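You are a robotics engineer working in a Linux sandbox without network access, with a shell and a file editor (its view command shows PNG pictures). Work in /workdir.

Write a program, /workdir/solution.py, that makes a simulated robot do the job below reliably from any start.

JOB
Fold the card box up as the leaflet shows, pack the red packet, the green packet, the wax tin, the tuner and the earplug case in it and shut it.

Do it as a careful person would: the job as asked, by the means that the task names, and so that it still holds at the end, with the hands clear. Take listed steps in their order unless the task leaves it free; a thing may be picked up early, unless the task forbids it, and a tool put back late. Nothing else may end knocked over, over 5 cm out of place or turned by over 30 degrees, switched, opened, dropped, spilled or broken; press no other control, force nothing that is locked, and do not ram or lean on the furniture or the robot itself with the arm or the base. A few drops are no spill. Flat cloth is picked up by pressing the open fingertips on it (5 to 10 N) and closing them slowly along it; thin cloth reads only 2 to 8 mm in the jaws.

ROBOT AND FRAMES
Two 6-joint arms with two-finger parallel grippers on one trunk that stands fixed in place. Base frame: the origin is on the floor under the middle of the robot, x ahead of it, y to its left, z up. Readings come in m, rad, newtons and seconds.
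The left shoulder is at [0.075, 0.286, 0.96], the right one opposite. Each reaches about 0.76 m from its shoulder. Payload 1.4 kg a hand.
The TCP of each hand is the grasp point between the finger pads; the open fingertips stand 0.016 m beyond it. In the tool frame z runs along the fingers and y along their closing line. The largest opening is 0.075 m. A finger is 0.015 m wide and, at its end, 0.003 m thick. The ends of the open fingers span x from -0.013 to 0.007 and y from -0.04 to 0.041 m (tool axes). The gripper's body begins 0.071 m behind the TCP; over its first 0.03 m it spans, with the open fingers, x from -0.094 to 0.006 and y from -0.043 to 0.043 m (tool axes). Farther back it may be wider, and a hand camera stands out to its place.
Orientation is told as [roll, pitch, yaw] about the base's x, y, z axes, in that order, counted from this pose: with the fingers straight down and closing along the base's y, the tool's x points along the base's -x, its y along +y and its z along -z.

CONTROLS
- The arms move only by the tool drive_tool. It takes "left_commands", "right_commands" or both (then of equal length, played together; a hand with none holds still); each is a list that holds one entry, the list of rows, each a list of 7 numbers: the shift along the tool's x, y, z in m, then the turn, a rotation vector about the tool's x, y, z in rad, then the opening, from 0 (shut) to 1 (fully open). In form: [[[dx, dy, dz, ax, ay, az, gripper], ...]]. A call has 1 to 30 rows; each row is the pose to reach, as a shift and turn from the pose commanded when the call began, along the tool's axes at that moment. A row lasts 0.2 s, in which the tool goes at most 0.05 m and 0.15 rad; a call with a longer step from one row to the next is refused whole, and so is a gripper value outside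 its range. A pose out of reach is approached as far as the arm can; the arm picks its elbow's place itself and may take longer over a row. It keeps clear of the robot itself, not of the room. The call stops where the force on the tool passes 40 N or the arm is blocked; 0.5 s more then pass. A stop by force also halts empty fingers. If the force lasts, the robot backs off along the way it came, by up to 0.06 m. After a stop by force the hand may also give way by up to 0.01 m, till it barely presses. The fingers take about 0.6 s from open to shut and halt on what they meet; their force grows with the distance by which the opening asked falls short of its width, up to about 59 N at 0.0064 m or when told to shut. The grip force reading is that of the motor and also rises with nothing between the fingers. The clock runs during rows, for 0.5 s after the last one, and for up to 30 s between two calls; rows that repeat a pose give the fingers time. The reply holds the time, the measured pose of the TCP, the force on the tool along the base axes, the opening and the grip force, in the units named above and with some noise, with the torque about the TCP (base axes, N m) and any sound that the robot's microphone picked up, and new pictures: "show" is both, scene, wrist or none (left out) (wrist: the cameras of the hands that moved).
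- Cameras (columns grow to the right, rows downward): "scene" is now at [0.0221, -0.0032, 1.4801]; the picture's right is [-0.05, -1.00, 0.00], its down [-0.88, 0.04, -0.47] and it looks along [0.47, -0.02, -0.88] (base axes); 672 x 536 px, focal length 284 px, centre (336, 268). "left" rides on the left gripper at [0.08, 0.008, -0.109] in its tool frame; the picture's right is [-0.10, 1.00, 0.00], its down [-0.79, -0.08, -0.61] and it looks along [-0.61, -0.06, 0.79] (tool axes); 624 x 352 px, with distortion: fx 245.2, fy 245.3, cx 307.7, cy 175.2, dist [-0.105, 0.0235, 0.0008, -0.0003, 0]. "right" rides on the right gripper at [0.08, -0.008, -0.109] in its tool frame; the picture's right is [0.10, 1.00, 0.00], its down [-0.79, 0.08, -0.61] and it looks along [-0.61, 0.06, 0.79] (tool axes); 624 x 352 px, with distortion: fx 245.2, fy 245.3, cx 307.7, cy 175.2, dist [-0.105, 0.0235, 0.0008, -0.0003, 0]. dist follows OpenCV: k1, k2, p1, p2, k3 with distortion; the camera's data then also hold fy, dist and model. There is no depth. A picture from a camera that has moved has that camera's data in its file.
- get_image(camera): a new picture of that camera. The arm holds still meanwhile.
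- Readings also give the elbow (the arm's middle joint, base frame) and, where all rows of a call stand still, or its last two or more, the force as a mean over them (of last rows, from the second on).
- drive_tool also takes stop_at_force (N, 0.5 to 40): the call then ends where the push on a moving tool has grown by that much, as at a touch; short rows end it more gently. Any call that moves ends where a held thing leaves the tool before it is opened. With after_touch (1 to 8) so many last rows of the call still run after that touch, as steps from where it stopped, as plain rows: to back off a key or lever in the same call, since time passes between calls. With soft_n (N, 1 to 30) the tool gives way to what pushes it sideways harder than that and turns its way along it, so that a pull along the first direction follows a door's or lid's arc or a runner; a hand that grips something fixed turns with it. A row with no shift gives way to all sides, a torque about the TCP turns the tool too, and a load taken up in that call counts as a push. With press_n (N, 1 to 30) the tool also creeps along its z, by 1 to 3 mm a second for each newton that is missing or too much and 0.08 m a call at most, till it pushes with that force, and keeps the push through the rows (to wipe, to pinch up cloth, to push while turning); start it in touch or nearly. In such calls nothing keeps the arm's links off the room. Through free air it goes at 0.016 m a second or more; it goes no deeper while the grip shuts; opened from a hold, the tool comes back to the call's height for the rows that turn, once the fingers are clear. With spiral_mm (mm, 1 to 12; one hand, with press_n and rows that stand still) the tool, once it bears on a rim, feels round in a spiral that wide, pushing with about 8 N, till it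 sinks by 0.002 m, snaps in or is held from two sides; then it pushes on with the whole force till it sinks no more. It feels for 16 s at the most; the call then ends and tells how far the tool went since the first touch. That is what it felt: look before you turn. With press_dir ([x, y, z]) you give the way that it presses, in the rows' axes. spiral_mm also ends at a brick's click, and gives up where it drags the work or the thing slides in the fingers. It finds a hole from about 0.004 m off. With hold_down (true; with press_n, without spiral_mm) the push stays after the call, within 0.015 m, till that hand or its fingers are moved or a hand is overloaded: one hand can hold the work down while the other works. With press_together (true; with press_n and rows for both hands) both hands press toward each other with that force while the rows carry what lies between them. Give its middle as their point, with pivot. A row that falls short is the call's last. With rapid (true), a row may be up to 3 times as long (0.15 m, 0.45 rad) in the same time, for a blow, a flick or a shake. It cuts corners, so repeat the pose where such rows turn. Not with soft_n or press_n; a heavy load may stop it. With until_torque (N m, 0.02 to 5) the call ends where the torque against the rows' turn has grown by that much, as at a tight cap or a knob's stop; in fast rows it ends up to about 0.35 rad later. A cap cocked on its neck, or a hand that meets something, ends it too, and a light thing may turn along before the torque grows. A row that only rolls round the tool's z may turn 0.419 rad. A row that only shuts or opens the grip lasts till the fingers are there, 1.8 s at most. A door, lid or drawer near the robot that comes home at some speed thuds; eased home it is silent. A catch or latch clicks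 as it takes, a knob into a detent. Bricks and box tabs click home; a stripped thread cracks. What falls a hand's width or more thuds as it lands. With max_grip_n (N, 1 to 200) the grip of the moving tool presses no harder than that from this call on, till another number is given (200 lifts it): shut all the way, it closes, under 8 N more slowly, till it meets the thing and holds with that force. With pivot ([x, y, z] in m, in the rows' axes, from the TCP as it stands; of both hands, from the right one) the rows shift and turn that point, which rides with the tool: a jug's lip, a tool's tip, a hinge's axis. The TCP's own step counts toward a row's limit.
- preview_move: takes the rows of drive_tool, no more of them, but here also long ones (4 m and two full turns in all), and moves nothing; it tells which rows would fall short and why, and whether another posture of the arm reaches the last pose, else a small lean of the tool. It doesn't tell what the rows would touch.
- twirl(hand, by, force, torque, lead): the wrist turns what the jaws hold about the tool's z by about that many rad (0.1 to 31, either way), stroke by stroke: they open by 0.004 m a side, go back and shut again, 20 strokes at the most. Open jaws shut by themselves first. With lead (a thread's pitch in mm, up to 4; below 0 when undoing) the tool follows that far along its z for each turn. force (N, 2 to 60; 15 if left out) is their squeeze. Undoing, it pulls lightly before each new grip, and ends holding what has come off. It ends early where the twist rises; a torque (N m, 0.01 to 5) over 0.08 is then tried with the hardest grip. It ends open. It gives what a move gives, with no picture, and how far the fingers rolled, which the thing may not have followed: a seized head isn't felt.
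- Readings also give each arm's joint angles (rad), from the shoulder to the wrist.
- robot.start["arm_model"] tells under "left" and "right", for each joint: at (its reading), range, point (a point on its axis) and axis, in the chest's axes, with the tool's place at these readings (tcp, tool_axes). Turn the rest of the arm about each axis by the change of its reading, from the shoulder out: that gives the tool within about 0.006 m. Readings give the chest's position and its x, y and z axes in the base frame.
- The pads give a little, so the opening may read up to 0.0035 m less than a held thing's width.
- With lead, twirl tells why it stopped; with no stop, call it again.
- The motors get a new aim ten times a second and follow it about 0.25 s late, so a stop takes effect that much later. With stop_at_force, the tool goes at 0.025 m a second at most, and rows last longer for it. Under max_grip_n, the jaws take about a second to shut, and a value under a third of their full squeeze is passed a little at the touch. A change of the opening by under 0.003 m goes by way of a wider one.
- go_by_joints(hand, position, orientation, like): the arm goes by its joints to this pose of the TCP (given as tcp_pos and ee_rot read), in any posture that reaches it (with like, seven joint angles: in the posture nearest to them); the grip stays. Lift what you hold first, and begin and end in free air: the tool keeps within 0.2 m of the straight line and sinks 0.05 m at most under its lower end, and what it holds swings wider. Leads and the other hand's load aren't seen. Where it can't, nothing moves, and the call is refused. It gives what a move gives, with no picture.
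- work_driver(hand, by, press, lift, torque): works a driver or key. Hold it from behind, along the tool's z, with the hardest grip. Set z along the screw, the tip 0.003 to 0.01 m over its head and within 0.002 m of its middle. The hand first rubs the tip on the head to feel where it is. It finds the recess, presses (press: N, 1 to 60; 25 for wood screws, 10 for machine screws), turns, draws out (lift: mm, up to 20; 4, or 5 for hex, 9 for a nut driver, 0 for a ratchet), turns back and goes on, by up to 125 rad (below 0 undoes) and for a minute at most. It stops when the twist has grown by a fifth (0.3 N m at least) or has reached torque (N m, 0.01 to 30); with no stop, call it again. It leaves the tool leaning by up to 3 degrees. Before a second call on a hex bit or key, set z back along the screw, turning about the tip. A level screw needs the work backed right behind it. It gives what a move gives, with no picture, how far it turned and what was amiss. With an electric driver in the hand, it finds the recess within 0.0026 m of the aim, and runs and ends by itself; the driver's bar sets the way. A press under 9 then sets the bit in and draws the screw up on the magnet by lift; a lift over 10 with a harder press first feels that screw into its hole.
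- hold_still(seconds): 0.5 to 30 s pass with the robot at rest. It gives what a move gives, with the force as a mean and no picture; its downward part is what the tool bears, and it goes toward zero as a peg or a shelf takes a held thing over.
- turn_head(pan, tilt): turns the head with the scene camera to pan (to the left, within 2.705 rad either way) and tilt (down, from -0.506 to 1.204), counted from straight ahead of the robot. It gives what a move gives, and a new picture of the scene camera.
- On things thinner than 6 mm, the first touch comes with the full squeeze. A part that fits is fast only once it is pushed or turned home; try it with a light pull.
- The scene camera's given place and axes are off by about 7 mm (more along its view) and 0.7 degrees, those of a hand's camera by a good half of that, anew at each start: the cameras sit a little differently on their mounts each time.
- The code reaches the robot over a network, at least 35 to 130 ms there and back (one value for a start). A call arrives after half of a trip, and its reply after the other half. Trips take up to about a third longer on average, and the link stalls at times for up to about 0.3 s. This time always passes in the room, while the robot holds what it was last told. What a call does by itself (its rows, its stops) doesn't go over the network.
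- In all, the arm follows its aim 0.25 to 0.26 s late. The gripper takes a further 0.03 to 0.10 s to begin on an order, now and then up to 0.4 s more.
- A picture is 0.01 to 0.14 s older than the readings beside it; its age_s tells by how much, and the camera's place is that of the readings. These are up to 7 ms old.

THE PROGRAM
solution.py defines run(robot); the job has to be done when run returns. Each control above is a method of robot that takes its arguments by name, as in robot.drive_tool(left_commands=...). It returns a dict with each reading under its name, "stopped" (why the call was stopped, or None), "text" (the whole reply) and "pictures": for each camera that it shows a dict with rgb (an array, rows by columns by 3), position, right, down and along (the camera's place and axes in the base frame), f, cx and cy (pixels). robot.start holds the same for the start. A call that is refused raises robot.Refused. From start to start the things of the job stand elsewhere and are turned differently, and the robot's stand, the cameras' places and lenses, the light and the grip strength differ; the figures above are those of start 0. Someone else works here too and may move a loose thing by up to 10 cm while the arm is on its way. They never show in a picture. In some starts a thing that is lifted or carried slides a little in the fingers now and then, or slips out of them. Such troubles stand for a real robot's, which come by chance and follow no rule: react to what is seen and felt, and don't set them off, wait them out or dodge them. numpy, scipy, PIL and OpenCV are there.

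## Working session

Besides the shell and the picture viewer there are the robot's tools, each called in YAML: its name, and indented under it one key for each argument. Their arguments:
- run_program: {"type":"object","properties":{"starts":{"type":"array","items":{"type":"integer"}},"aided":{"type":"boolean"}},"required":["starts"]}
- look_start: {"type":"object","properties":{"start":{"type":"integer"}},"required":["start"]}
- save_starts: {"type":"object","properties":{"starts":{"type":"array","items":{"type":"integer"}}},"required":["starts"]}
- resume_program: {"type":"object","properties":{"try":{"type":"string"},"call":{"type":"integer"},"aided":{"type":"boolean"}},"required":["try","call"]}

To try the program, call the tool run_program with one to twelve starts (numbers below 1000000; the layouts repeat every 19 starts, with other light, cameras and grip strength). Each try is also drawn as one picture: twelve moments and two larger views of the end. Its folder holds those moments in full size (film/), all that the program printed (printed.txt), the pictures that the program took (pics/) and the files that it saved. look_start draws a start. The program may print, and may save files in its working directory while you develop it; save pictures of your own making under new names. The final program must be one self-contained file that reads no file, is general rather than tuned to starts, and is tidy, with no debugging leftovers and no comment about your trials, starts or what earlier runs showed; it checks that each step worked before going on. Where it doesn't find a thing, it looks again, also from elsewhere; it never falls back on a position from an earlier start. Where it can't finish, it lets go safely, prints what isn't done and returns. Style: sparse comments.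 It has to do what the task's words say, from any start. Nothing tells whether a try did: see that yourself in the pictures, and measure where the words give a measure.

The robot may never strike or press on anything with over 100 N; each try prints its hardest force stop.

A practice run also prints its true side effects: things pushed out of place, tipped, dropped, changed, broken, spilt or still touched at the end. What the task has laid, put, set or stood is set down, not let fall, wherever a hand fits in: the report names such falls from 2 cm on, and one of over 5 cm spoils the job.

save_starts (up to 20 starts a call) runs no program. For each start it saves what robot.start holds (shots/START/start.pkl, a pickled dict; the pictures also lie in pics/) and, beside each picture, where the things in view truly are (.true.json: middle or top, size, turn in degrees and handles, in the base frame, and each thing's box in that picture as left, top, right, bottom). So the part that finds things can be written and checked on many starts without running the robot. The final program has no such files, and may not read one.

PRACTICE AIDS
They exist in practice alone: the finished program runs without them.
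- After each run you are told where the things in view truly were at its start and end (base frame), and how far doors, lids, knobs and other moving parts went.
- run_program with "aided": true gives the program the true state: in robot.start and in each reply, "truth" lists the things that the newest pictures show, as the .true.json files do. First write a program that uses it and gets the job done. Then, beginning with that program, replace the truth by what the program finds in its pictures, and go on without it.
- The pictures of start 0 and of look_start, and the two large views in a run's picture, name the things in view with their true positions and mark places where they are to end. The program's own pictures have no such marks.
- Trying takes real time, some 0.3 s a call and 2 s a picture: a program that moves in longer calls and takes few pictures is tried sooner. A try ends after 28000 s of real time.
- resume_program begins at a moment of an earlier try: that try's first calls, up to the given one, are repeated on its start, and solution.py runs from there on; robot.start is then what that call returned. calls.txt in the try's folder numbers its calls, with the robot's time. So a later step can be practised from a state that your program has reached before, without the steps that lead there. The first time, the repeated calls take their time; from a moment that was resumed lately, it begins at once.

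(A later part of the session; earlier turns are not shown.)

```bash
cd /workdir; diff -r src good/src_v4 | head -400
```

```text
diff -r src/p2_motion.py good/src_v4/p2_motion.py
18d17
<         self.headroom = dict.fromkeys(self.arms, 0.0)
101c100
<         arm, ends, over = self.arms[h], [], max(over, self.headroom[h])
---
>         arm, ends = self.arms[h], []
diff -r src/p3_box.py good/src_v4/p3_box.py
76,79d75
<     @property
<     def height(self):
<         return max(self.corners(name)[:, 2].max() for name in PANELS) - TABLE
< 
diff -r src/p5_moves.py good/src_v4/p5_moves.py
34c34
<     """Poses of a hand at one spot of a crease of the lid, or of a panel that lies on the table."""
---
>     """Poses of a hand at one spot of a crease whose parent panel lies on the table."""
36,37c36,37
<     def __init__(self, arm, box, name, spot, length, slant=None):
<         p, R = box.frame('lid' if PANELS[name][0] == 'lid' else 'floor')
---
>     def __init__(self, arm, box, name, spot, length):
>         p, R = box.frame()
39,42c39,41
<         self.place, self.way, self.up = p + R @ vec(*spot, 0) / 1000, R @ PANELS[name][2], R[:, 2]
<         self.flip = np.sign(cross(self.up, self.way) @ (arm.base - self.place))
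<         self.aloft = self.place[2] > TABLE + 0.04
<         self.slant = max(range(0, 31, 5) if slant is None else [slant], key=lambda slant: min(
---
>         self.place, self.way = p + R @ vec(*spot, 0) / 1000, R @ PANELS[name][2]
>         self.flip = np.sign(cross(UP, self.way) @ (arm.base - self.place))
>         self.slant = max(range(0, 31, 5), key=lambda slant: min(
46c45
<         return np.cos(np.radians(angle)) * self.way + np.sin(np.radians(angle)) * self.up
---
>         return np.cos(np.radians(angle)) * self.way + np.sin(np.radians(angle)) * UP
50c49
<         back = np.cos(slant) * self.ray(angle) + np.sin(slant) * self.flip * cross(self.up, self.way)
---
>         back = np.cos(slant) * self.ray(angle) + np.sin(slant) * self.flip * cross(UP, self.way)
diff -r src/p6_job.py good/src_v4/p6_job.py
54a55
>         unsure = [name for name in (self.working if changes is None else changes) if name not in fixed]
56,57d56
<         moved = [*(self.working if changes is None else changes)] + ['back'] * int(guess['back'] > 15)
<         unsure = [name for name in PANELS if name in moved and name not in fixed]
62d60
<         self.hands.headroom['left'] = self.box.height + 0.045
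148c146
<         hands, angle = self.hands, max(rest, 30 if crease.aloft else 36)
---
>         hands, angle = self.hands, max(rest, 36)
152c150
<         wide = 0.05 if crease.aloft else np.interp(rest, (45, 65), (0.026, 0.042))
---
>         wide = np.interp(rest, (45, 65), (0.026, 0.042))
164c162
<     def fold_flap(self, name, spot, length, to, most, slant=None, dip=0):
---
>     def fold_flap(self, name, spot, length, to, most, slant=0):
166,168c164,166
<         # A raised lid is dipped while its flaps are bent, so that the box bears on the table.
<         crease, dipped = (Crease(self.left, self.box.changed({'back': self.box['back'] - by}), name, spot, length, slant) for by in (0, dip))
<         if not crease.aloft and length * np.sin(np.radians(self.box[name])) < 0.0135:
---
>         crease = self.crease(name, spot, length)
>         crease.slant = max(crease.slant, slant)
>         if length * np.sin(np.radians(self.box[name])) < 0.0135:
174c172
<         self.hands.go('left', *[dipped.grip(a, radius) for a in swing(start, end)], wait=2)
---
>         self.hands.go('left', *[crease.grip(a, radius) for a in swing(start, end)], wait=2)
180,181c178
<         rest = sprung(end) + (10 if deep else 2)
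<         self.hands.go('left', *[dipped.grip(a, radius) for a in swing(end, rest)], crease.grip(rest, radius))
---
>         self.hands.go('left', *[crease.grip(a, radius) for a in swing(end, sprung(end) + (10 if deep else 2))])
390,391c387,388
<         self.bring(self.near_arm(0.33, 0.13, -5, 0.31), 0.02)
<         self.fold_flap('flap', (-20, 249.5), 0.0375, 118, 126, slant=8, dip=max(0, self.box['back'] - 32))
---
>         self.bring(station(self.left, (-20, 249.5), 12, 0.29, 0), 0.03)
>         self.fold_flap('flap', (-20, 249.5), 0.0375, 120, 128)
394,395c391,392
<         self.bring(station(self.left, (86.5 * s, 155), -22 if s > 0 else -4, 0.45, -90), 0.015)
<         self.fold_flap(f'{SIDES[s]} wing', (86.5 * s, 187), 0.038, 151, 153, slant=0, dip=3)
---
>         self.bring(station(self.left, (86.5 * s, 195), *((2, 0.3) if s > 0 else (-20, 0.325 + self.left.tucked)), 90), 0.03)
>         self.fold_flap(f'{SIDES[s]} wing', (86.5 * s, 203), 0.038, 151, 153, 14)
414,418c411
<         """Prise up the lid's end, lift the lid by it, or push it on until the back wall stands."""
<         if self.box['back'] < 15 and self.box['flap'] < 21:
<             self.bring(station(self.left, (-20, 249.5), 12, 0.29, 0), 0.03)
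<             self.lift_flap(self.crease('flap', (-20, 249.5), 0.0375))
<             return self.look({'flap': 23 + self.box['flap'] / 2})
---
>         """Lift the lid by its flap, or push it on until the back wall stands."""
420c413
<         hands, start = self.hands, self.box['back']
---
>         hands, start, flap = self.hands, self.box['back'], self.box['flap']
423,424c416,417
<         def grip(back):
<             return crease.hand(crease.place + 0.178 * crease.ray(back) + radius * crease.ray(back + flap), back + flap, 0, end.slant)
---
>         def grip(back, gap=0.0):
>             return crease.hand(crease.place + 0.178 * crease.ray(back) + 0.016 * crease.ray(back + flap), back + flap, gap, 0)
427,428c420,421
<             end = self.crease('flap', (-20, 249.5), 0.0375)
<             flap, radius = self.take_flap(end, self.box['flap'])
---
>             hands.travel('left', backed(grip(start, 0.03), 0.04), 0.1)
>             self.grasp(grip(start, 0.03), grip(start))
493a487,489
>         fold('flap', 58, self.fold_tuck)
>         for s in (1, -1):
>             fold(f'{SIDES[s]} wing', 83.5, self.fold_wing, s)
497,499d492
<         for s in (1, -1):
<             fold(f'{SIDES[s]} wing', 83.5, self.fold_wing, s)
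<         fold('flap', 58, self.fold_tuck)
```

```bash
cd /workdir; cat src/p1_arm.py src/p2_motion.py src/p3_box.py
```

```text
"""Fold a card mailer box from its flat blank, pack five things in it and shut it."""
import collections
import contextlib
import functools
import itertools
import re

import cv2
import numpy as np
from scipy.ndimage import gaussian_filter1d
from scipy.optimize import least_squares
from scipy.spatial import ConvexHull
from scipy.spatial.transform import Rotation

TABLE = 0.72
TABLE_FROM = 0.275
FINGERTIP = 0.016
OPENING = 0.075
UP = np.array([0.0, 0.0, 1.0])
DOWN = np.diag([-1.0, 1.0, -1.0])
LIMITS = np.array([[-2.583, 3.019], [-1.535, 2.059], [0.035, 3.054],
                   [-1.535, 1.535], [0.035, 3.106], [-2.059, 2.059]])
STIFFNESS = np.array([80.0, 80.0, 85.0, 12.0, 11.0, 11.0])


class Trouble(Exception):
    """An attempt at a step did not work."""


class Failure(Exception):
    """A step cannot be done."""


def vec(*v):
    return np.array(v, float)


def unit(v):
    return v / np.linalg.norm(v, axis=-1, keepdims=True)


def rotv(v):
    return cv2.Rodrigues(np.asarray(v, float))[0]


def rotvec(R):
    return Rotation.from_matrix(R).as_rotvec()


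def rx(deg):
    return rotv([np.radians(deg), 0, 0])


def ry(deg):
    return rotv([0, np.radians(deg), 0])


def rz(deg):
    return rotv([0, 0, np.radians(deg)])


def wrap(deg, period=360):
    return (deg + period / 2) % period - period / 2


def cross(a, b):
    return vec(a[1] * b[2] - a[2] * b[1], a[2] * b[0] - a[0] * b[2], a[0] * b[1] - a[1] * b[0])


class Arm:
    """Kinematics of one arm, and the difference between where it reads and where it is."""

    # joint offsets, base shift, base tilt, sag of the joints, camera shift, camera turn
    PRIOR = np.r_[[0] * 11, 0.01, 0.015, 0.05, 0.1, 0.1, [0] * 6]
    SPREAD = np.r_[[0.04] * 6, [0.02] * 3, [0.005] * 2, 0.008, 0.01, 0.03, 0.04, 0.1, [0.005] * 3, [0.007] * 3]

    def __init__(self, name):
        self.name = name
        self.side = 1.0 if name == 'left' else -1.0
        self.base = vec(0.06, 0.3 * self.side, 0.96)
        self.error, self.mount, self.hidden = self.PRIOR.copy(), None, 0

    @property
    def root(self):
        return self.base + self.error[6:9]

    @property
    def drift(self):
        """How far the head's camera, by which the arm is gauged, misplaces everything."""
        ahead = self.base + [0.29, 0, -0.16]
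        return self.real(ahead, DOWN)[0] - ahead

    @property
    def tucked(self):
        """How much nearer to the robot the wrist's offset brings the hand's camera."""
        return max(0, -0.17 * self.error[3])

    def bearing(self, p):
        return np.degrees(np.arctan2(p[1] - self.root[1], p[0] - self.root[0]))

    def joints(self, p, R):
        """Joint angles for a read pose, and their margin to the limits."""
        wrist = p - R @ [0.044, 0, 0.1663] - self.base
        az = np.arctan2(wrist[1], wrist[0])
        out, z = vec(np.cos(az), np.sin(az), 0), R[:, 2]
        lean = np.arcsin(max(-1, min(1, z[1] * out[0] - z[0] * out[1])))
        pitch = np.arctan2(z @ out, z[2]) % (2 * np.pi)
        u, v = wrist @ out - 0.02 - 0.074 * np.sin(pitch), wrist[2] - 0.074 * np.cos(pitch)
        c = (u * u + v * v - 0.264 ** 2 - 0.2523 ** 2) / (2 * 0.264 * 0.2523)
        bend = np.arccos(max(-1, min(1, c)))
        lift = np.arctan2(u, v) - np.arctan2(0.2523 * np.sin(bend), 0.264 + 0.2523 * np.cos(bend))
        x = np.cos(pitch) * out - np.sin(pitch) * UP
        roll = np.arctan2(cross(x, R[:, 0]) @ z, x @ R[:, 0])
        q = vec(-self.side * az, lift, bend + 0.2402, pitch - lift - bend - 0.2402,
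                np.pi / 2 + self.side * lean, -self.side * roll)
        return q, min((q - LIMITS[:, 0]).min(), (LIMITS[:, 1] - q).min(), (0.99 - c) * 2)

    def chain(self, q):
        """Tool pose and the places of shoulder, elbow and both wrist joints."""
        out = vec(np.cos(q[0]), -self.side * np.sin(q[0]), 0)

        def way(a):
            return np.sin(a) * out + np.cos(a) * UP
        shoulder = self.base + 0.02 * out
        elbow = shoulder + 0.264 * way(q[1])
        fore = elbow + 0.2523 * way(q[1] + q[2] - 0.2402)
        pitch, lean = q[1] + q[2] + q[3], self.side * (q[4] - np.pi / 2)
        wrist = fore + 0.074 * way(pitch)
        z = np.cos(lean) * way(pitch) + np.sin(lean) * cross(UP, out)
        x = rotv(-self.side * q[5] * z) @ way(pitch + np.pi / 2)
        R = np.array([x, cross(z, x), z]).T
        return wrist + R @ [0.044, 0, 0.1663], R, (shoulder, elbow, fore, wrist)

    def levers(self, q):
        """Lever of the hand's weight about each joint but the first."""
        _, R, (shoulder, elbow, fore, wrist) = self.chain(q)
        across = cross(UP, unit(shoulder - self.base))
        weight = wrist + R @ [0.015, 0, 0.06]
        axes = (across, across, across, self.side * cross(unit(wrist - fore), across), -self.side * R[:, 2])
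        return np.array([-cross(a, weight - at)[2] for a, at in zip(axes, (shoulder, elbow, fore, wrist, wrist))])

    def placed(self, q, levers, error):
        p, R, _ = self.chain(q + error[:6] + np.r_[0, error[11:16] * levers])
        tilt = rotv([error[9], error[10], 0])
        return self.base + tilt @ (p - self.base) + error[6:9], tilt @ R

    def camera(self, p, R, error):
        return p + R @ (self.mount[0] + error[16:19]), R @ rotv(error[19:]) @ self.mount[1]

    def real(self, p, R):
        q = self.joints(p, R)[0]
        return self.placed(q, self.levers(q), self.error)

    def read(self, p, R):
        tilt = rotv([self.error[9], self.error[10], 0]).T
        q = self.joints(self.base + tilt @ (p - self.error[6:9] - self.base), tilt @ R)[0] - self.error[:6]
        return self.chain(q - np.r_[0, self.error[11:16] * self.levers(q)])[:2]

    def margin(self, p, R):
        return min(self.joints(p - self.error[6:9], R)[1] + 0.02, self.joints(*self.read(p, R))[1])

    def as_far_as(self, poses, retreat=0.0):
        """The part of a path that is in reach, and leaves the hand a way back along its fingers."""
        return list(itertools.takewhile(lambda pose: min(self.margin(*backed(pose, by)[:2]) for by in (0, retreat)) > 0, poses))

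    def pushing(self, pose, force, at, torque=np.zeros(3)):
        """The pose to command so that the soft arm stays at this one while it pushes with a force at a point."""
        q = self.joints(*pose[:2])[0]
        (p, R, _), give = self.chain(q), np.zeros(6)
        for j, step in enumerate(np.eye(6) * 1e-5):
            moved, turned, _ = self.chain(q + step)
            spin = rotvec(turned @ R.T)
            give[j] = (force @ (moved - p + cross(spin, at - p)) + torque @ spin) / 1e-5 / STIFFNESS[j]
        return (*self.chain(q + give)[:2], pose[2])

    def spheres(self, p, R, gap):
        """Rows of x, y, z and radius that cover the hand (but for its fingertips) and the forearm."""
        y = gap / 2
        hand = [(x, s * w, z, r) for s in (1, -1) for x, w, z, r in (
            (-0.002, y + 0.007, -0.035, 0.008), (-0.045, y + 0.007, -0.035, 0.008),
            (-0.008, y + 0.014, -0.06, 0.015), (-0.08, y + 0.01, -0.065, 0.015),
            (-0.01, 0.027, -0.086, 0.018), (-0.044, 0.027, -0.086, 0.018), (-0.078, 0.027, -0.086, 0.018))]
        hand += [(-0.044, 0, z, 0.03) for z in (-0.11, -0.14, -0.175)]
        hand = np.array(hand + [(0.088, 0.008 * self.side, -0.12, 0.024), (0.04, 0, -0.135, 0.01)])
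        hand[:, :3] = hand[:, :3] @ R.T + p
        shoulder, elbow, fore, wrist = self.chain(self.joints(p, R)[0])[2]
        motor = wrist + 0.07 * cross(unit(wrist - fore), cross(UP, unit(shoulder - self.base)))
        links = [[*(fore + (elbow - fore) * t), 0.038] for t in np.arange(0, 1, 0.15)]
        return np.vstack([hand, [*motor, 0.038], [*wrist, 0.038], links])

    def room(self, p, R, gap=OPENING):
        """Clearance of the arm from the table, and from the robot's stand both as it reads and as it is."""
        read, real = self.spheres(*self.read(p, R), gap), self.spheres(p, R, gap)
        x, _, z, r = np.vstack([read, real - np.r_[self.drift, 0.017]]).T
        stand = np.hypot(np.maximum(x - 0.168, 0), np.maximum(z - 0.865, 0)) - r
        return min(stand.min(), (real[:, 2] - real[:, 3] - TABLE).min())

    def ease(self, pose):
        """Below nought where a pose cannot be had, 1 where it is well clear of all limits."""
        return min(1, self.margin(*pose[:2]) / 0.15, (self.room(*pose) - 0.01) / 0.025)


# place, heading and lean of a parked hand
WATCH = {'left': ((0.29, 0.43, 0.9), -58, 28), 'right': ((0.27, -0.16, 0.92), 70, 34)}
ASIDE = {'left': ((0.25, 0.52, 0.95), 45, 0), 'right': ((0.3, -0.47, 0.93), -20, 0)}


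class Hands:
    """Moves the hands to real poses; a pose is (TCP, tool axes, opening in m)."""

    def __init__(self, robot):
        self.robot = robot
        self.reply = robot.start
        self.arms = {h: Arm(h) for h in ('left', 'right')}
        self.sent = {h: self.reading(h) for h in self.arms}
        self.opening = {h: min(OPENING, self.gap(h)) for h in self.arms}
        self.lost, self.clicks, self.head = set(), 0, None
        self.headroom = dict.fromkeys(self.arms, 0.0)
        for h, arm in self.arms.items():
            view, (p, R) = View(robot.start['pictures'][h]), self.reading(h)
            arm.mount = R.T @ (view.eye - p), R.T @ view.axes

    def reading(self, h):
        return vec(*self.reply[h + '_tcp_pos']), Rotation.from_euler('xyz', self.reply[h + '_ee_rot']).as_matrix() @ DOWN

    def pose(self, h):
        return self.arms[h].real(*self.reading(h))

    def aim(self, h):
        return (*self.arms[h].real(*self.sent[h]), self.opening[h])

    def gap(self, h):
        return self.reply[h + '_finger_gap']

    def squeeze(self, h):
        return self.reply[h + '_gripper_force']

    def rows(self, paths, speed, turn):
        rows = {h: [] for h in paths}
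        last = {h: self.aim(h) for h in paths}
        for i in range(max(map(len, paths.values()))):
            goal = {h: path[min(i, len(path) - 1)] for h, path in paths.items()}
            spin = {h: rotvec(last[h][1].T @ goal[h][1]) for h in paths}
            time = max(max(np.linalg.norm(goal[h][0] - last[h][0]) / speed, np.linalg.norm(spin[h]) / turn) for h in paths)
            count = max(1, int(np.ceil(time / 0.2)))
            for h in paths:
                (p, R, gap), (q, _, to) = last[h], goal[h]
                rows[h] += [(p + (q - p) * t, R @ rotv(spin[h] * t), gap + (to - gap) * t)
                            for t in np.arange(1, count + 1) / count]
            last = goal
        return rows

    def move(self, paths, speed=0.2, turn=0.65, wait=0, anyhow=False, carrying=False, **options):
        """Drive the hands through their lists of poses."""
        rows = {h: part + part[-1:] * wait for h, part in self.rows(paths, speed, turn).items()}
        for h in rows:
            if not anyhow and min(self.arms[h].margin(p, R) for p, R, _ in rows[h]) < min(-0.01, self.arms[h].margin(*self.aim(h)[:2]) - 0.02):
                note('unreachable', *[(i, len(rows[h]), p * 1e3, np.degrees(self.arms[h].joints(p, R)[0])) for i, (p, R, _) in enumerate(rows[h]) if self.arms[h].margin(p, R) < -0.01][:1])
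                raise Trouble(f'the {h} hand cannot reach')
        for i in range(0, len(rows[h]), 30):
            stopped = self.drive({h: [(*self.arms[h].read(p, R), gap) for p, R, gap in part[i:i + 30]]
                                  for h, part in rows.items()}, options)
            if stopped and 'left the tool' in stopped and not carrying:
                row = re.search(r'in row (\d+)', self.reply['text'])
                done = min(i + (int(row[1]) if row else 30), len(rows[h]) - 1)
                return self.move({h: part[done:] for h, part in rows.items()}, 0.2, 0.65, **options)
            if stopped:
                raise Trouble(stopped)

    def drive(self, rows, options):
        commands = {}
        for h, part in rows.items():
            p0, R0 = self.sent[h]
            commands[h + '_commands'] = [[np.r_[R0.T @ (p - p0), rotvec(R0.T @ R), np.clip(gap / OPENING, 0, 1)].tolist()
                                          for p, R, gap in part]]
        try:
            self.reply = self.robot.drive_tool(**commands, **options)
        except self.robot.Refused as refusal:
            raise Trouble(f'a move was refused: {refusal}')
        for h, part in rows.items():
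            self.sent[h], self.opening[h] = part[-1][:2], part[-1][2]
        self.listen()
        stopped = 'a move fell short' if 'out of reach' in self.reply['text'] else self.reply['stopped']
        if stopped:
            self.sent = {h: self.reading(h) for h in self.arms}
            self.lost = set(self.arms)
        return stopped

    def listen(self):
        self.clicks += ''.join(re.findall(r'heard.*', self.reply['text'])).count('click')

    def hold(self, seconds):
        self.reply = {**self.reply, **self.robot.hold_still(seconds=seconds)}
        self.listen()

    def go(self, h, *poses, **options):
        return self.move({h: poses}, **options)

    def travel(self, h, pose, over=0.08, **options):
        """Go to a pose through free air, turning as the joints allow and keeping the TCP over a height."""
        arm, ends, over = self.arms[h], [], max(over, self.headroom[h])
        for p, R, gap in (self.aim(h), pose):
            rise = max(0, TABLE + over - p[2])
            while rise > 0 and arm.margin(p + rise * UP, R) < 0.02:
                rise -= 0.01
            ends.append((p + max(0, rise) * UP, R, gap))
        a, b = (arm.joints(*arm.read(p, R))[0] for p, R, _ in ends)
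        path = []
        for t in np.linspace(0, 1, int(np.abs(b - a).max() / 0.25) + 2)[1:-1]:
            p, R = arm.real(*arm.chain(a + (b - a) * t)[:2])
            dip = max(0, min(end[0][2] for end in ends) - p[2])
            path.append((p + dip * UP if arm.margin(p + dip * UP, R) > 0 else p, R, pose[2]))
        self.go(h, ends[0], *path, ends[1], pose, **options)

    def settle(self, h, pose, within=0.001, **options):
        """Go to a pose and take out what the joints' friction leaves; returns the pose commanded."""
        p, R, gap = pose
        self.go(h, pose, speed=0.1, **options)
        for _ in range(4):
            at, axes = self.pose(h)
            if np.linalg.norm(pose[0] - at) < within:
                break
            p, R = p + 0.7 * (pose[0] - at), rotv(0.7 * rotvec(pose[1] @ axes.T)) @ R
            self.go(h, (p, R, gap), **options)
        return p, R, gap

    def park(self, h, aside=False):
        """Put a hand where its camera watches the work, or right out of the way."""
        p, heading, lean = (ASIDE if aside else WATCH)[h]
        pose = vec(*p), rz(heading) @ ry(-lean) @ DOWN, OPENING
        if np.linalg.norm(self.aim(h)[0] - p) > 0.0005:
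            self.travel(h, pose, 0.14)
        if h in self.lost:
            # After a stop only a move by joints makes the commanded pose known again.
            p, R = self.sent[h] = self.arms[h].read(*pose[:2])
            try:
                self.reply = {**self.reply, **self.robot.go_by_joints(
                    hand=h, position=p.tolist(), orientation=Rotation.from_matrix(R @ DOWN).as_euler('xyz').tolist())}
                self.lost.discard(h)
            except self.robot.Refused:
                self.sent[h] = self.reading(h)

    def withdraw(self):
        """Let go and get both hands clear, from wherever they are."""
        low = sorted((h for h in self.arms if np.linalg.norm(self.pose(h)[0] - WATCH[h][0]) > 0.03), reverse=True)
        for h in low:
            pose = *self.pose(h), min(OPENING, self.gap(h) + 0.02)
            for path in ([pose] * 4, [backed(pose, 0.04)], [raised(backed(pose, 0.04), 0.05)]):
                with contextlib.suppress(Trouble):
                    self.go(h, *path, speed=0.08, anyhow=True)
        for h in ('right', 'left') * 2:
            with contextlib.suppress(Trouble):
                self.park(h)

    def camera(self, h, p, R):
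        """Where a hand's camera really is at a read pose."""
        arm = self.arms[h]
        return arm.camera(*arm.real(p, R), arm.error)

    def picture(self, name):
        self.reply = {**self.reply, **self.robot.get_image(camera=name)}
        view = View(self.reply['pictures'][name])
        if name in self.arms:
            view.eye, view.axes = self.camera(name, *self.reading(name))
            view.hidden = view.hidden + self.arms[name].hidden
        elif self.head:
            view.eye, view.axes = self.head
        for h in self.arms.keys() - {name}:
            view.hide(self.arms[h].spheres(*self.pose(h), self.gap(h)))
        return view


def mirrored(half):
    return half + [(-x, y) for x, y in half[::-1]]


def panel_table():
    """Each panel of the blank: parent, a point on its crease, the way it lies from there, outline (mm)."""
    table = {
        'floor': (None, (0, 0), (0, 1), mirrored([(91.5, -71.5), (91.5, 71.5)])),
        'front': ('floor', (0, -71.5), (0, -1), mirrored([(89.5, -116.5), (89.5, -71.5)])),
        'top': ('front', (0, -116.5), (0, -1), mirrored([(89, -123.5), (89, -116.5)])),
        'inner': ('top', (0, -123.5), (0, -1), mirrored(
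            [(33, -166), (36, -169), (65, -169), (68, -166), (86.5, -166), (89, -123.5)])),
        'back': ('floor', (0, 71.5), (0, 1), mirrored([(89.5, 71.5), (89.5, 116.5)])),
        'lid': ('back', (0, 116.5), (0, 1), mirrored([(86.5, 116.5), (86.5, 249.5)])),
        'flap': ('lid', (0, 249.5), (0, 1), mirrored([(83, 249.5), (69, 287)]))}
    for s, side in ((1, 'right'), (-1, 'left')):
        for name, parent, (x, y), (u, v), outline in (
                ('side', 'floor', (91.5, 0), (1, 0), [(91.5, -68.5), (136.5, -68.5), (136.5, 68.5), (91.5, 68.5)]),
                ('front ear', side + ' side', (115, -68.5), (0, -1),
                 [(94.5, -126.5), (125.5, -126.5), (135, -107), (135, -68.5), (94.5, -68.5)]),
                ('back ear', side + ' side', (115, 68.5), (0, 1),
                 [(94.5, 68.5), (135, 68.5), (135, 101), (123.5, 120.7), (94.5, 120.7)]),
                ('wing', 'lid', (86.5, 190), (1, 0),
                 [(86.5, 121), (100, 129), (110, 140), (118, 152), (124.5, 167), (124.5, 229), (86.5, 242.7)])):
            table[f'{side} {name}'] = (parent, (s * x, y), (s * u, v), [(s * a, b) for a, b in outline[::s]])
    return {name: (parent, vec(*at, 0) / 1000, vec(*way, 0), np.array(outline) / 1000)
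            for name, (parent, at, way, outline) in table.items()}


PANELS = panel_table()
CARD = 0.003


def edge_points(name, step=0.005):
    """Points on a panel's free edges and on its crease: place, outward way, whether on the crease."""
    parent, at, way, outline = PANELS[name]
    rows = []
    for a, b in zip(outline, np.roll(outline, -1, 0)):
        length, along = np.linalg.norm(b - a), unit(b - a)
        out = vec(along[1], -along[0], 0)
        if any(p == name and w @ out > 0.999 for p, _, w, _ in PANELS.values()):
            continue
        crease = parent is not None and way @ out < -0.999
        rows += [[*(a + along * s), 0, *out, crease] for s in np.arange(0.003, length - 0.002, step)]
    return np.array(rows).reshape(-1, 7)


def lineage(name):
    return [name] + lineage(PANELS[name][0]) if name else []


EDGES = {name: edge_points(name) for name in PANELS}
BOUNDS = {name: ConvexHull(panel[3]).equations for name, panel in PANELS.items()}
HANGS_ON = {name: np.array([name in lineage(other) for other in PANELS]) for name in PANELS}


class Box:
    """Where the floor lies (x, y in m; yaw in degrees) and how far each crease is folded (degrees)."""

    def __init__(self, x, y, yaw, **folds):
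        self.state = {'x': x, 'y': y, 'yaw': yaw, **dict.fromkeys(PANELS, 0.0), **folds}
        self.frames = {'floor': (vec(x, y, TABLE + CARD / 2), rz(yaw))}

    def __getitem__(self, key):
        return self.state[key]

    def changed(self, changes):
        return Box(**{**self.state, **changes})

    @property
    def place(self):
        return vec(self['x'], self['y'], self['yaw'])

    @property
    def height(self):
        return max(self.corners(name)[:, 2].max() for name in PANELS) - TABLE

    def rim(self):
        """Points along the free edges, in the floor's frame."""
        home = self.changed({'x': 0, 'y': 0, 'yaw': 0})
        frames = ((home.frame(name), e[e[:, 6] == 0, :3]) for name, e in EDGES.items())
        return np.vstack([points @ R.T + p for (p, R), points in frames])[::7]

    def frame(self, name='floor'):
        """Shift and turn that take a panel from the flat blank to where it is."""
        if name not in self.frames:
            parent, at, way, _ = PANELS[name]
            (p, R), fold = self.frame(parent), rotv(cross(way, UP) * np.radians(self[name]))
            self.frames[name] = p + R @ (at - fold @ at), R @ fold
        return self.frames[name]

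    def corners(self, name):
        p, R = self.frame(name)
        return PANELS[name][3] @ R[:, :2].T + p

    def motion(self, key, points, panels):
        """How points on these panels move as one figure of the state grows."""
        if key in ('x', 'y'):
            return np.eye(3)['xy'.index(key)]
        if key == 'yaw':
            return np.radians(np.cross(UP, points - self.at(0, 0, 0)))
        (p, R), (_, at, way, _) = self.frame(key), PANELS[key]
        return np.radians(np.cross(R @ cross(way, UP), points - p - R @ at)) * HANGS_ON[key][panels, None]

    def at(self, x, y, z):
        """A point given in mm from the floor's middle, z from the table."""
        return vec(self['x'], self['y'], TABLE) + rz(self['yaw']) @ vec(x, y, z) / 1000

    def edges(self, eye):
        """Edge points seen from a place: point, outward way, way along, whether a crease, whether on the outline, panel."""
        parts = []
        for i, (name, e) in enumerate(EDGES.items()):
            p, R = self.frame(name)
            face = np.tile(R[:, 2] * np.sign((eye - p) @ R[:, 2]) * CARD / 2, (len(e), 1))
            parts.append((e[:, :3] @ R.T + p + face, face, e[:, 3:6] @ R.T, e[:, [4, 3, 5]] * [-1, 1, 1] @ R.T, e[:, 6] > 0, np.full(len(e), i)))
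        points, face, out, along, crease, panel = map(np.concatenate, zip(*parts))
        seen = self.depth(eye, points) > 1 - 0.004 / np.linalg.norm(points - eye, axis=1)
        behind = 2 * face * ((((eye - points) * out).sum(1) > 0) & (points[:, 2] > TABLE + 1.5 * CARD))[:, None]
        outline = np.isinf(self.depth(eye, points - behind + 0.008 * out)) & ~crease
        return [part[seen] for part in (points - behind * outline[:, None], out, along, crease, outline, panel)]

    def depth(self, eye, points):
        """How far along the rays from the eye to these points the card is met first."""
        nearest = np.full(len(points), np.inf)
        for name in PANELS:
            p, R = self.frame(name)
            start, rays = (eye - p) @ R, (points - eye) @ R
            t = -start[2] / (rays[:, 2] + 1e-12)
            met = (start + t[:, None] * rays) * [1, 1, 0] + UP
            hit = ((BOUNDS[name] @ met.T).max(0) < 0) & (t > 0)
            nearest[hit] = np.minimum(nearest[hit], t[hit])
        return nearest
```

```bash
cd /workdir; cat src/p4b_track.py src/p5_moves.py src/p8_main.py
```

```text
PLACE = ['x', 'y', 'yaw']


def refine(views, box, spreads, reaches):
    """Fit the box's state to the edges in the pictures; spreads tells how far each figure may be off."""
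    keys, start = list(spreads), box
    scale = vec(*spreads.values())
    for reach in reaches:
        rows, gaps = [], []
        for view in views:
            points, found, normal, panel = match_edges(view, box, reach)
            pixels = view.project(points)
            rows.append(np.array([((view.project(points + 1e-3 * box.motion(key, points, panel)) - pixels) * normal).sum(1)
                                  for key in keys]).T * 1e3 * scale)
            gaps.append(((found - pixels) * normal).sum(1))
        rows, gaps, step = np.vstack(rows), np.concatenate(gaps), np.zeros(len(keys))
        moved = vec(*(box[key] - start[key] for key in keys)) / scale
        for width in (reach / 2, reach / 4, reach / 6):
            weight = 1 / (1 + ((gaps - rows @ step) / width) ** 2)
            step = np.linalg.solve(rows.T * weight @ rows + np.eye(len(keys)), rows.T @ (weight * gaps) - moved)
        box = box.changed({key: box[key] + by for key, by in zip(keys, step * scale)})
    return box


def silhouette(view, box):
    shape = np.zeros(view.light.shape, np.uint8)
    for name in PANELS:
        cv2.fillConvexPoly(shape, np.int32(view.project(box.corners(name)).clip(-2000, 2000) * 16), 1, shift=4)
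    return shape


def card_map(view, box):
    """From 1 where the picture has the card's colour to -1 where it has not."""
    shape = silhouette(view, box)
    near = (cv2.dilate(shape, np.ones((41, 41))) > 0) & (view.hidden == 0)
    table, card = np.percentile(view.brown[near], (15, 80)) if near.any() else (0, 1)
    level = (view.brown - table) / (card - table + 1e-6)
    return np.clip(np.minimum(4 * level - 2, 9 - 4 * level), -1, 1) * (view.hidden == 0)


def support(views, maps, box):
    """How well the pictures bear out the box's edges and outline."""
    total = sum(0.06 * cards[silhouette(view, box) > 0].sum() for view, cards in zip(views, maps))
    for view in views:
        _, _, crease, _, pixels, normal, length = edges_in(view, box)
        (u, v), (a, b) = normal.T, sample(view.ridges, pixels).T
        total += ((np.maximum(0, a * (u * u - v * v) + b * 2 * u * v) - 0.25) * np.sqrt(np.minimum(length, 0.7)))[view.sees(pixels) & ~crease].sum()
    return total


def track(views, box, unsure, loose):
    """The box as the pictures show it; unsure creases may stand at any angle, loose ones may have given a little."""
    place = {'x': 0.01, 'y': 0.01, 'yaw': 3}
    found = find_outline(views[0], box, range(-30, 31, 3), 1.0)[0]
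    maps = [card_map(view, found) for view in views[:2]]
    box = max((refine(views[:1], guess, place, (6, 4, 3)) for guess in (box, found)), key=lambda guess: support(views, maps, guess))
    for name in sorted(unsure, key=lambda name: len(lineage(name))) * (1 + (len(unsure) > 1)):
        angles = np.r_[box[name], np.arange(0, 94, 2) if name in ('back', 'lid') else np.arange(0, 118, 4)]
        scores = [support(views, maps, box.changed({name: angle})) - min(7, 0.3 * abs(angle - box[name])) for angle in angles]
        box = refine(views, box.changed({name: angles[np.argmax(scores)]}), {**place, name: 5}, (3,))
    for name in loose:
        give = max(range(-30, 19, 6), key=lambda by: support(views, maps, box.changed({name: box[name] + by})) - 12 * (by != 0))
        box = box.changed({name: box[name] + give})
    return refine(views, box, {**place, **dict.fromkeys(loose, 0.25), **dict.fromkeys(unsure, 4)}, (4, 3, 2))


def tool_axes(fingers, closing):
    return np.c_[cross(closing, fingers), closing, fingers]


def tip_pose(tips, fingers, closing, gap):
    return tips - FINGERTIP * fingers, tool_axes(fingers, closing), gap


def raised(pose, by):
    return pose[0] + by * UP, pose[1], pose[2]


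def backed(pose, by):
    return pose[0] - by * pose[1][:, 2], pose[1], pose[2]


def opened(pose, gap):
    return pose[0], pose[1], gap


def off_table(pose):
    p, R, gap = pose
    lowest = p[2] + FINGERTIP * R[2, 2] - 0.007 * abs(R[2, 0]) - (gap / 2 + 0.003) * abs(R[2, 1])
    return raised(pose, max(0, TABLE + 0.002 - lowest))


def swing(start, end, step=12):
    return np.linspace(start, end, int(abs(end - start) / step) + 2)


class Crease:
    """Poses of a hand at one spot of a crease of the lid, or of a panel that lies on the table."""

    def __init__(self, arm, box, name, spot, length, slant=None):
        p, R = box.frame('lid' if PANELS[name][0] == 'lid' else 'floor')
        self.arm, self.length, self.inset = arm, length, 0.0
        self.place, self.way, self.up = p + R @ vec(*spot, 0) / 1000, R @ PANELS[name][2], R[:, 2]
        self.flip = np.sign(cross(self.up, self.way) @ (arm.base - self.place))
        self.aloft = self.place[2] > TABLE + 0.04
        self.slant = max(range(0, 31, 5) if slant is None else [slant], key=lambda slant: min(
            0.15, *(arm.margin(*self.hand(self.place + r * self.ray(a), a, 0, slant)[:2]) for a, r in ((36, 0.06), (150, 0.02)))))

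    def ray(self, angle):
        return np.cos(np.radians(angle)) * self.way + np.sin(np.radians(angle)) * self.up

    def hand(self, tips, angle, gap, slant=None):
        slant = np.radians(self.slant if slant is None else slant)
        back = np.cos(slant) * self.ray(angle) + np.sin(slant) * self.flip * cross(self.up, self.way)
        return tip_pose(tips, -back, self.flip * self.ray(angle - 90), gap)

    def pinch(self, angle, press, spare=0.0):
        """One fingertip presses just inside the crease, the other is at the flap's edge."""
        sink = 0.00015 * press * UP
        inner = self.place - max(self.inset, 0.002 + min(spare, 0.005)) * self.way + CARD / 2 * UP - sink
        outer = self.place + (self.length + spare) * self.ray(angle) + CARD / 2 * self.ray(angle - 90) - 0.67 * sink
        tilt = np.degrees(np.arcsin(unit(outer - inner)[2]))
        return self.arm.pushing(self.hand((inner + outer) / 2, 90 + tilt, np.linalg.norm(outer - inner), 0), -press * UP, inner)

    def grip(self, angle, radius, gap=0.0):
        """The pads on both faces of the flap."""
        return self.hand(self.place + radius * self.ray(angle), angle, gap)


def carried(pose, box, places):
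    """The poses of a hand that slides the box through places given as x, y and yaw."""
    p, R, gap = pose
    path, last = [], vec(box['x'], box['y'], box['yaw'])
    for place in places:
        for x, y, yaw in np.linspace(last, place, len(swing(last[2], place[2])))[1:]:
            turn = rz(yaw - box['yaw'])
            path.append((vec(x, y, TABLE) + turn @ (p - box.at(0, 0, 0)), turn @ R, gap))
        last = place
    return path


def station(arm, spot, bearing, radius, yaw):
    """The box's place that has a spot of it at a bearing and radius from an arm, turned by yaw from that bearing."""
    centre = arm.root + rz(bearing) @ vec(radius, 0, 0) - rz(bearing + yaw) @ vec(*spot, 0) / 1000
    return vec(centre[0], centre[1], bearing + yaw)


def on_inner_wall(crease, front, top, inner, reach, off=0.0):
    total = front + top + inner
    return (crease.place + 0.045 * crease.ray(front) + 0.007 * crease.ray(front + top)
            + reach * crease.ray(total) + off * crease.ray(total - 90))


def sprung(angle):
    """Where a crease comes to rest after it was bent this far."""
    return max(0, 0.58 * angle - 8)


def plainly_seen(things):
    return [thing for thing in things if thing and thing.score > 1.15]


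class Job(Folder):
    """The whole job: folding, packing and shutting."""

    def __init__(self, robot):
        super().__init__(robot)
        self.goods, self.grey, self.taken, self.packed = {}, {}, set(), set()

    def prepare(self):
        self.find_flat()
        self.learn_arm('left')
        self.lay_blank()
        self.learn_arm('right')

    def seek(self, camera, things, reach):
        view = self.hands.picture(camera)
        if camera not in self.grey:
            self.grey[camera] = table_colour(view)
        known = {} if camera == 'scene' else dict(self.goods)
        for thing in things:
            likely = [find_tray(view) if camera == 'scene' else thing.place] + [self.box.place] * (thing.name in self.taken)
            occupied = [other.place for other in plainly_seen(known.values()) if other.name != thing.name]
            known[thing.name] = find_thing(view, self.grey[camera], thing, reach, likely, occupied)
        return [known[thing.name] for thing in things]

    def record(self, name, thing):
        """A thing counts as packed at its own place in the box, or after many attempts anywhere in it."""
        self.goods[name] = thing
        self.packed.discard(name)
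        if thing and name in self.taken:
            astray = np.linalg.norm(thing.place - slot(self.box, name).place)
            if astray < 0.018 or self.further[name] > 4 and thing.lies_in(self.box):
                self.packed.add(name)

    def find_goods(self):
        """Find the goods with the head's camera; the right hand's camera looks round for any that it misses."""
        self.hands.park('right', aside=True)
        for name, thing in zip(GOODS, self.seek('scene', [Thing(name, (0.48, -0.12), 0) for name in GOODS], vec(0.28, 0.42))):
            # The walls hide packed things in part, so only a plain sighting counts for those.
            if name not in self.packed or plainly_seen([thing]):
                self.record(name, thing)
        for place in (self.box.at(0, -30, 0), (0.45, -0.08), (0.52, -0.3), (0.35, -0.2)):
            missing = [Thing(name, place, 0) for name in GOODS if not self.goods[name]]
            if missing:
                note('missing', [thing.name for thing in missing])
                with contextlib.suppress(Trouble):
                    self.hands.travel('right', raised(missing[0].grip(self.right.bearing(place), 25, OPENING), 0.12), 0.14, wait=2)
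                    for thing in filter(None, self.seek('right', missing, 0.17)):
                        self.record(thing.name, thing)

    def approach(self, name):
        """Bring the right hand over a thing, following it with that hand's camera; returns the plan for it."""
        hands, thing = self.hands, self.goods[name]
        others, beside = [other for other in self.goods.values() if other not in (None, thing)], []
        for looks in range(5):
            if thing is None or looks and thing.score < 1.1 - 0.1 * self.further[name]:
                raise Trouble('it is not to be seen')
            p, R, _ = hands.aim('right')
            grip, path, put = plan_packing(self.right, self.box, thing, others + plainly_seen(beside), R[:, 1] * looks)
            note(' ', name[:5], thing.score, thing.place[:2] * 1e3, thing.yaw, PLAN)
            above = opened(raised(grip, 0.055), OPENING)
            if np.linalg.norm(above[0] - p) < 0.025 and np.linalg.norm(rotvec(R.T @ above[1])) < 0.6:
                return grip, path, put
            hands.travel('right', above, wait=2)
            thing, *beside = self.seek('right', [thing, *(other for other in others if other.name not in self.packed)], 0.12)
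        raise Trouble('it does not stay in one place')

    def pack(self, name):
        """Take one thing with the right hand and set it down in the box."""
        self.further[name] += 1
        hands, (grip, path, put) = self.hands, self.approach(name)
        hands.go('right', raised(grip, 0.05))
        hands.settle('right', raised(grip, 0.02), 0.002)
        hands.go('right', opened(hands.settle('right', grip, 0.002), 0), max_grip_n=25, wait=6)
        note('  grip', hands.gap('right') * 1e3, hands.squeeze('right'), (hands.pose('right')[0] - grip[0]) * 1e3)
        width = hands.gap('right')
        if width < 0.012 or self.further[name] < 4 and abs(width - grip[2] + 0.017) > 0.005:
            raise Trouble('it is not between the fingers')
        self.taken.add(name)
        hands.settle('right', path[0], 0.004, carrying=True)
        hands.go('right', *path[1:], speed=0.07, wait=1, carrying=True)
        hands.settle('right', opened(raised(put, 0.021), 0), 0.002, carrying=True)
        down = hands.settle('right', opened(raised(put, -0.001), 0), 0.003, carrying=True)
        note('  put', hands.gap('right') * 1e3, (hands.pose('right')[0] - put[0]) * 1e3)
        if hands.gap('right') < width - 0.008:
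            raise Trouble('it slipped out of the fingers')
        laid = Thing(name, slot(self.box, name).place + hands.pose('right')[0] - put[0], self.box['yaw'])
        hands.go('right', opened(down, put[2]), wait=4)
        hands.go('right', raised(put, 0.02), raised(put, 0.06), speed=0.08)
        self.look({})
        self.record(name, laid)
        self.find_goods()

    def recover(self):
        super().recover()
        if self.goods and not self.working:
            self.find_goods()

    def fill(self):
        self.find_goods()
        for name in [*GOODS] * 2:
            self.achieve(f'packing the {name}', [], lambda: name in self.packed, lambda: self.pack(name))

    def close(self):
        self.achieve('shutting the lid', ['back', 'lid', 'flap'], lambda: self.box['back'] + self.box['lid'] > 174, self.shut, 4)


def run(robot):
    job = Job(robot)
    stages = {'laying out the blank': job.prepare, 'folding the box up': job.fold_up, 'packing': job.fill, 'shutting': job.close}
    try:
        for name, stage in list(stages.items()):
            stage()
            del stages[name]
        print('The box is folded, packed and shut.')
    except Exception as reason:
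        job.hands.withdraw()
        print(f"Gave up at: {reason}. Not done: {', '.join(stages)}.")
```

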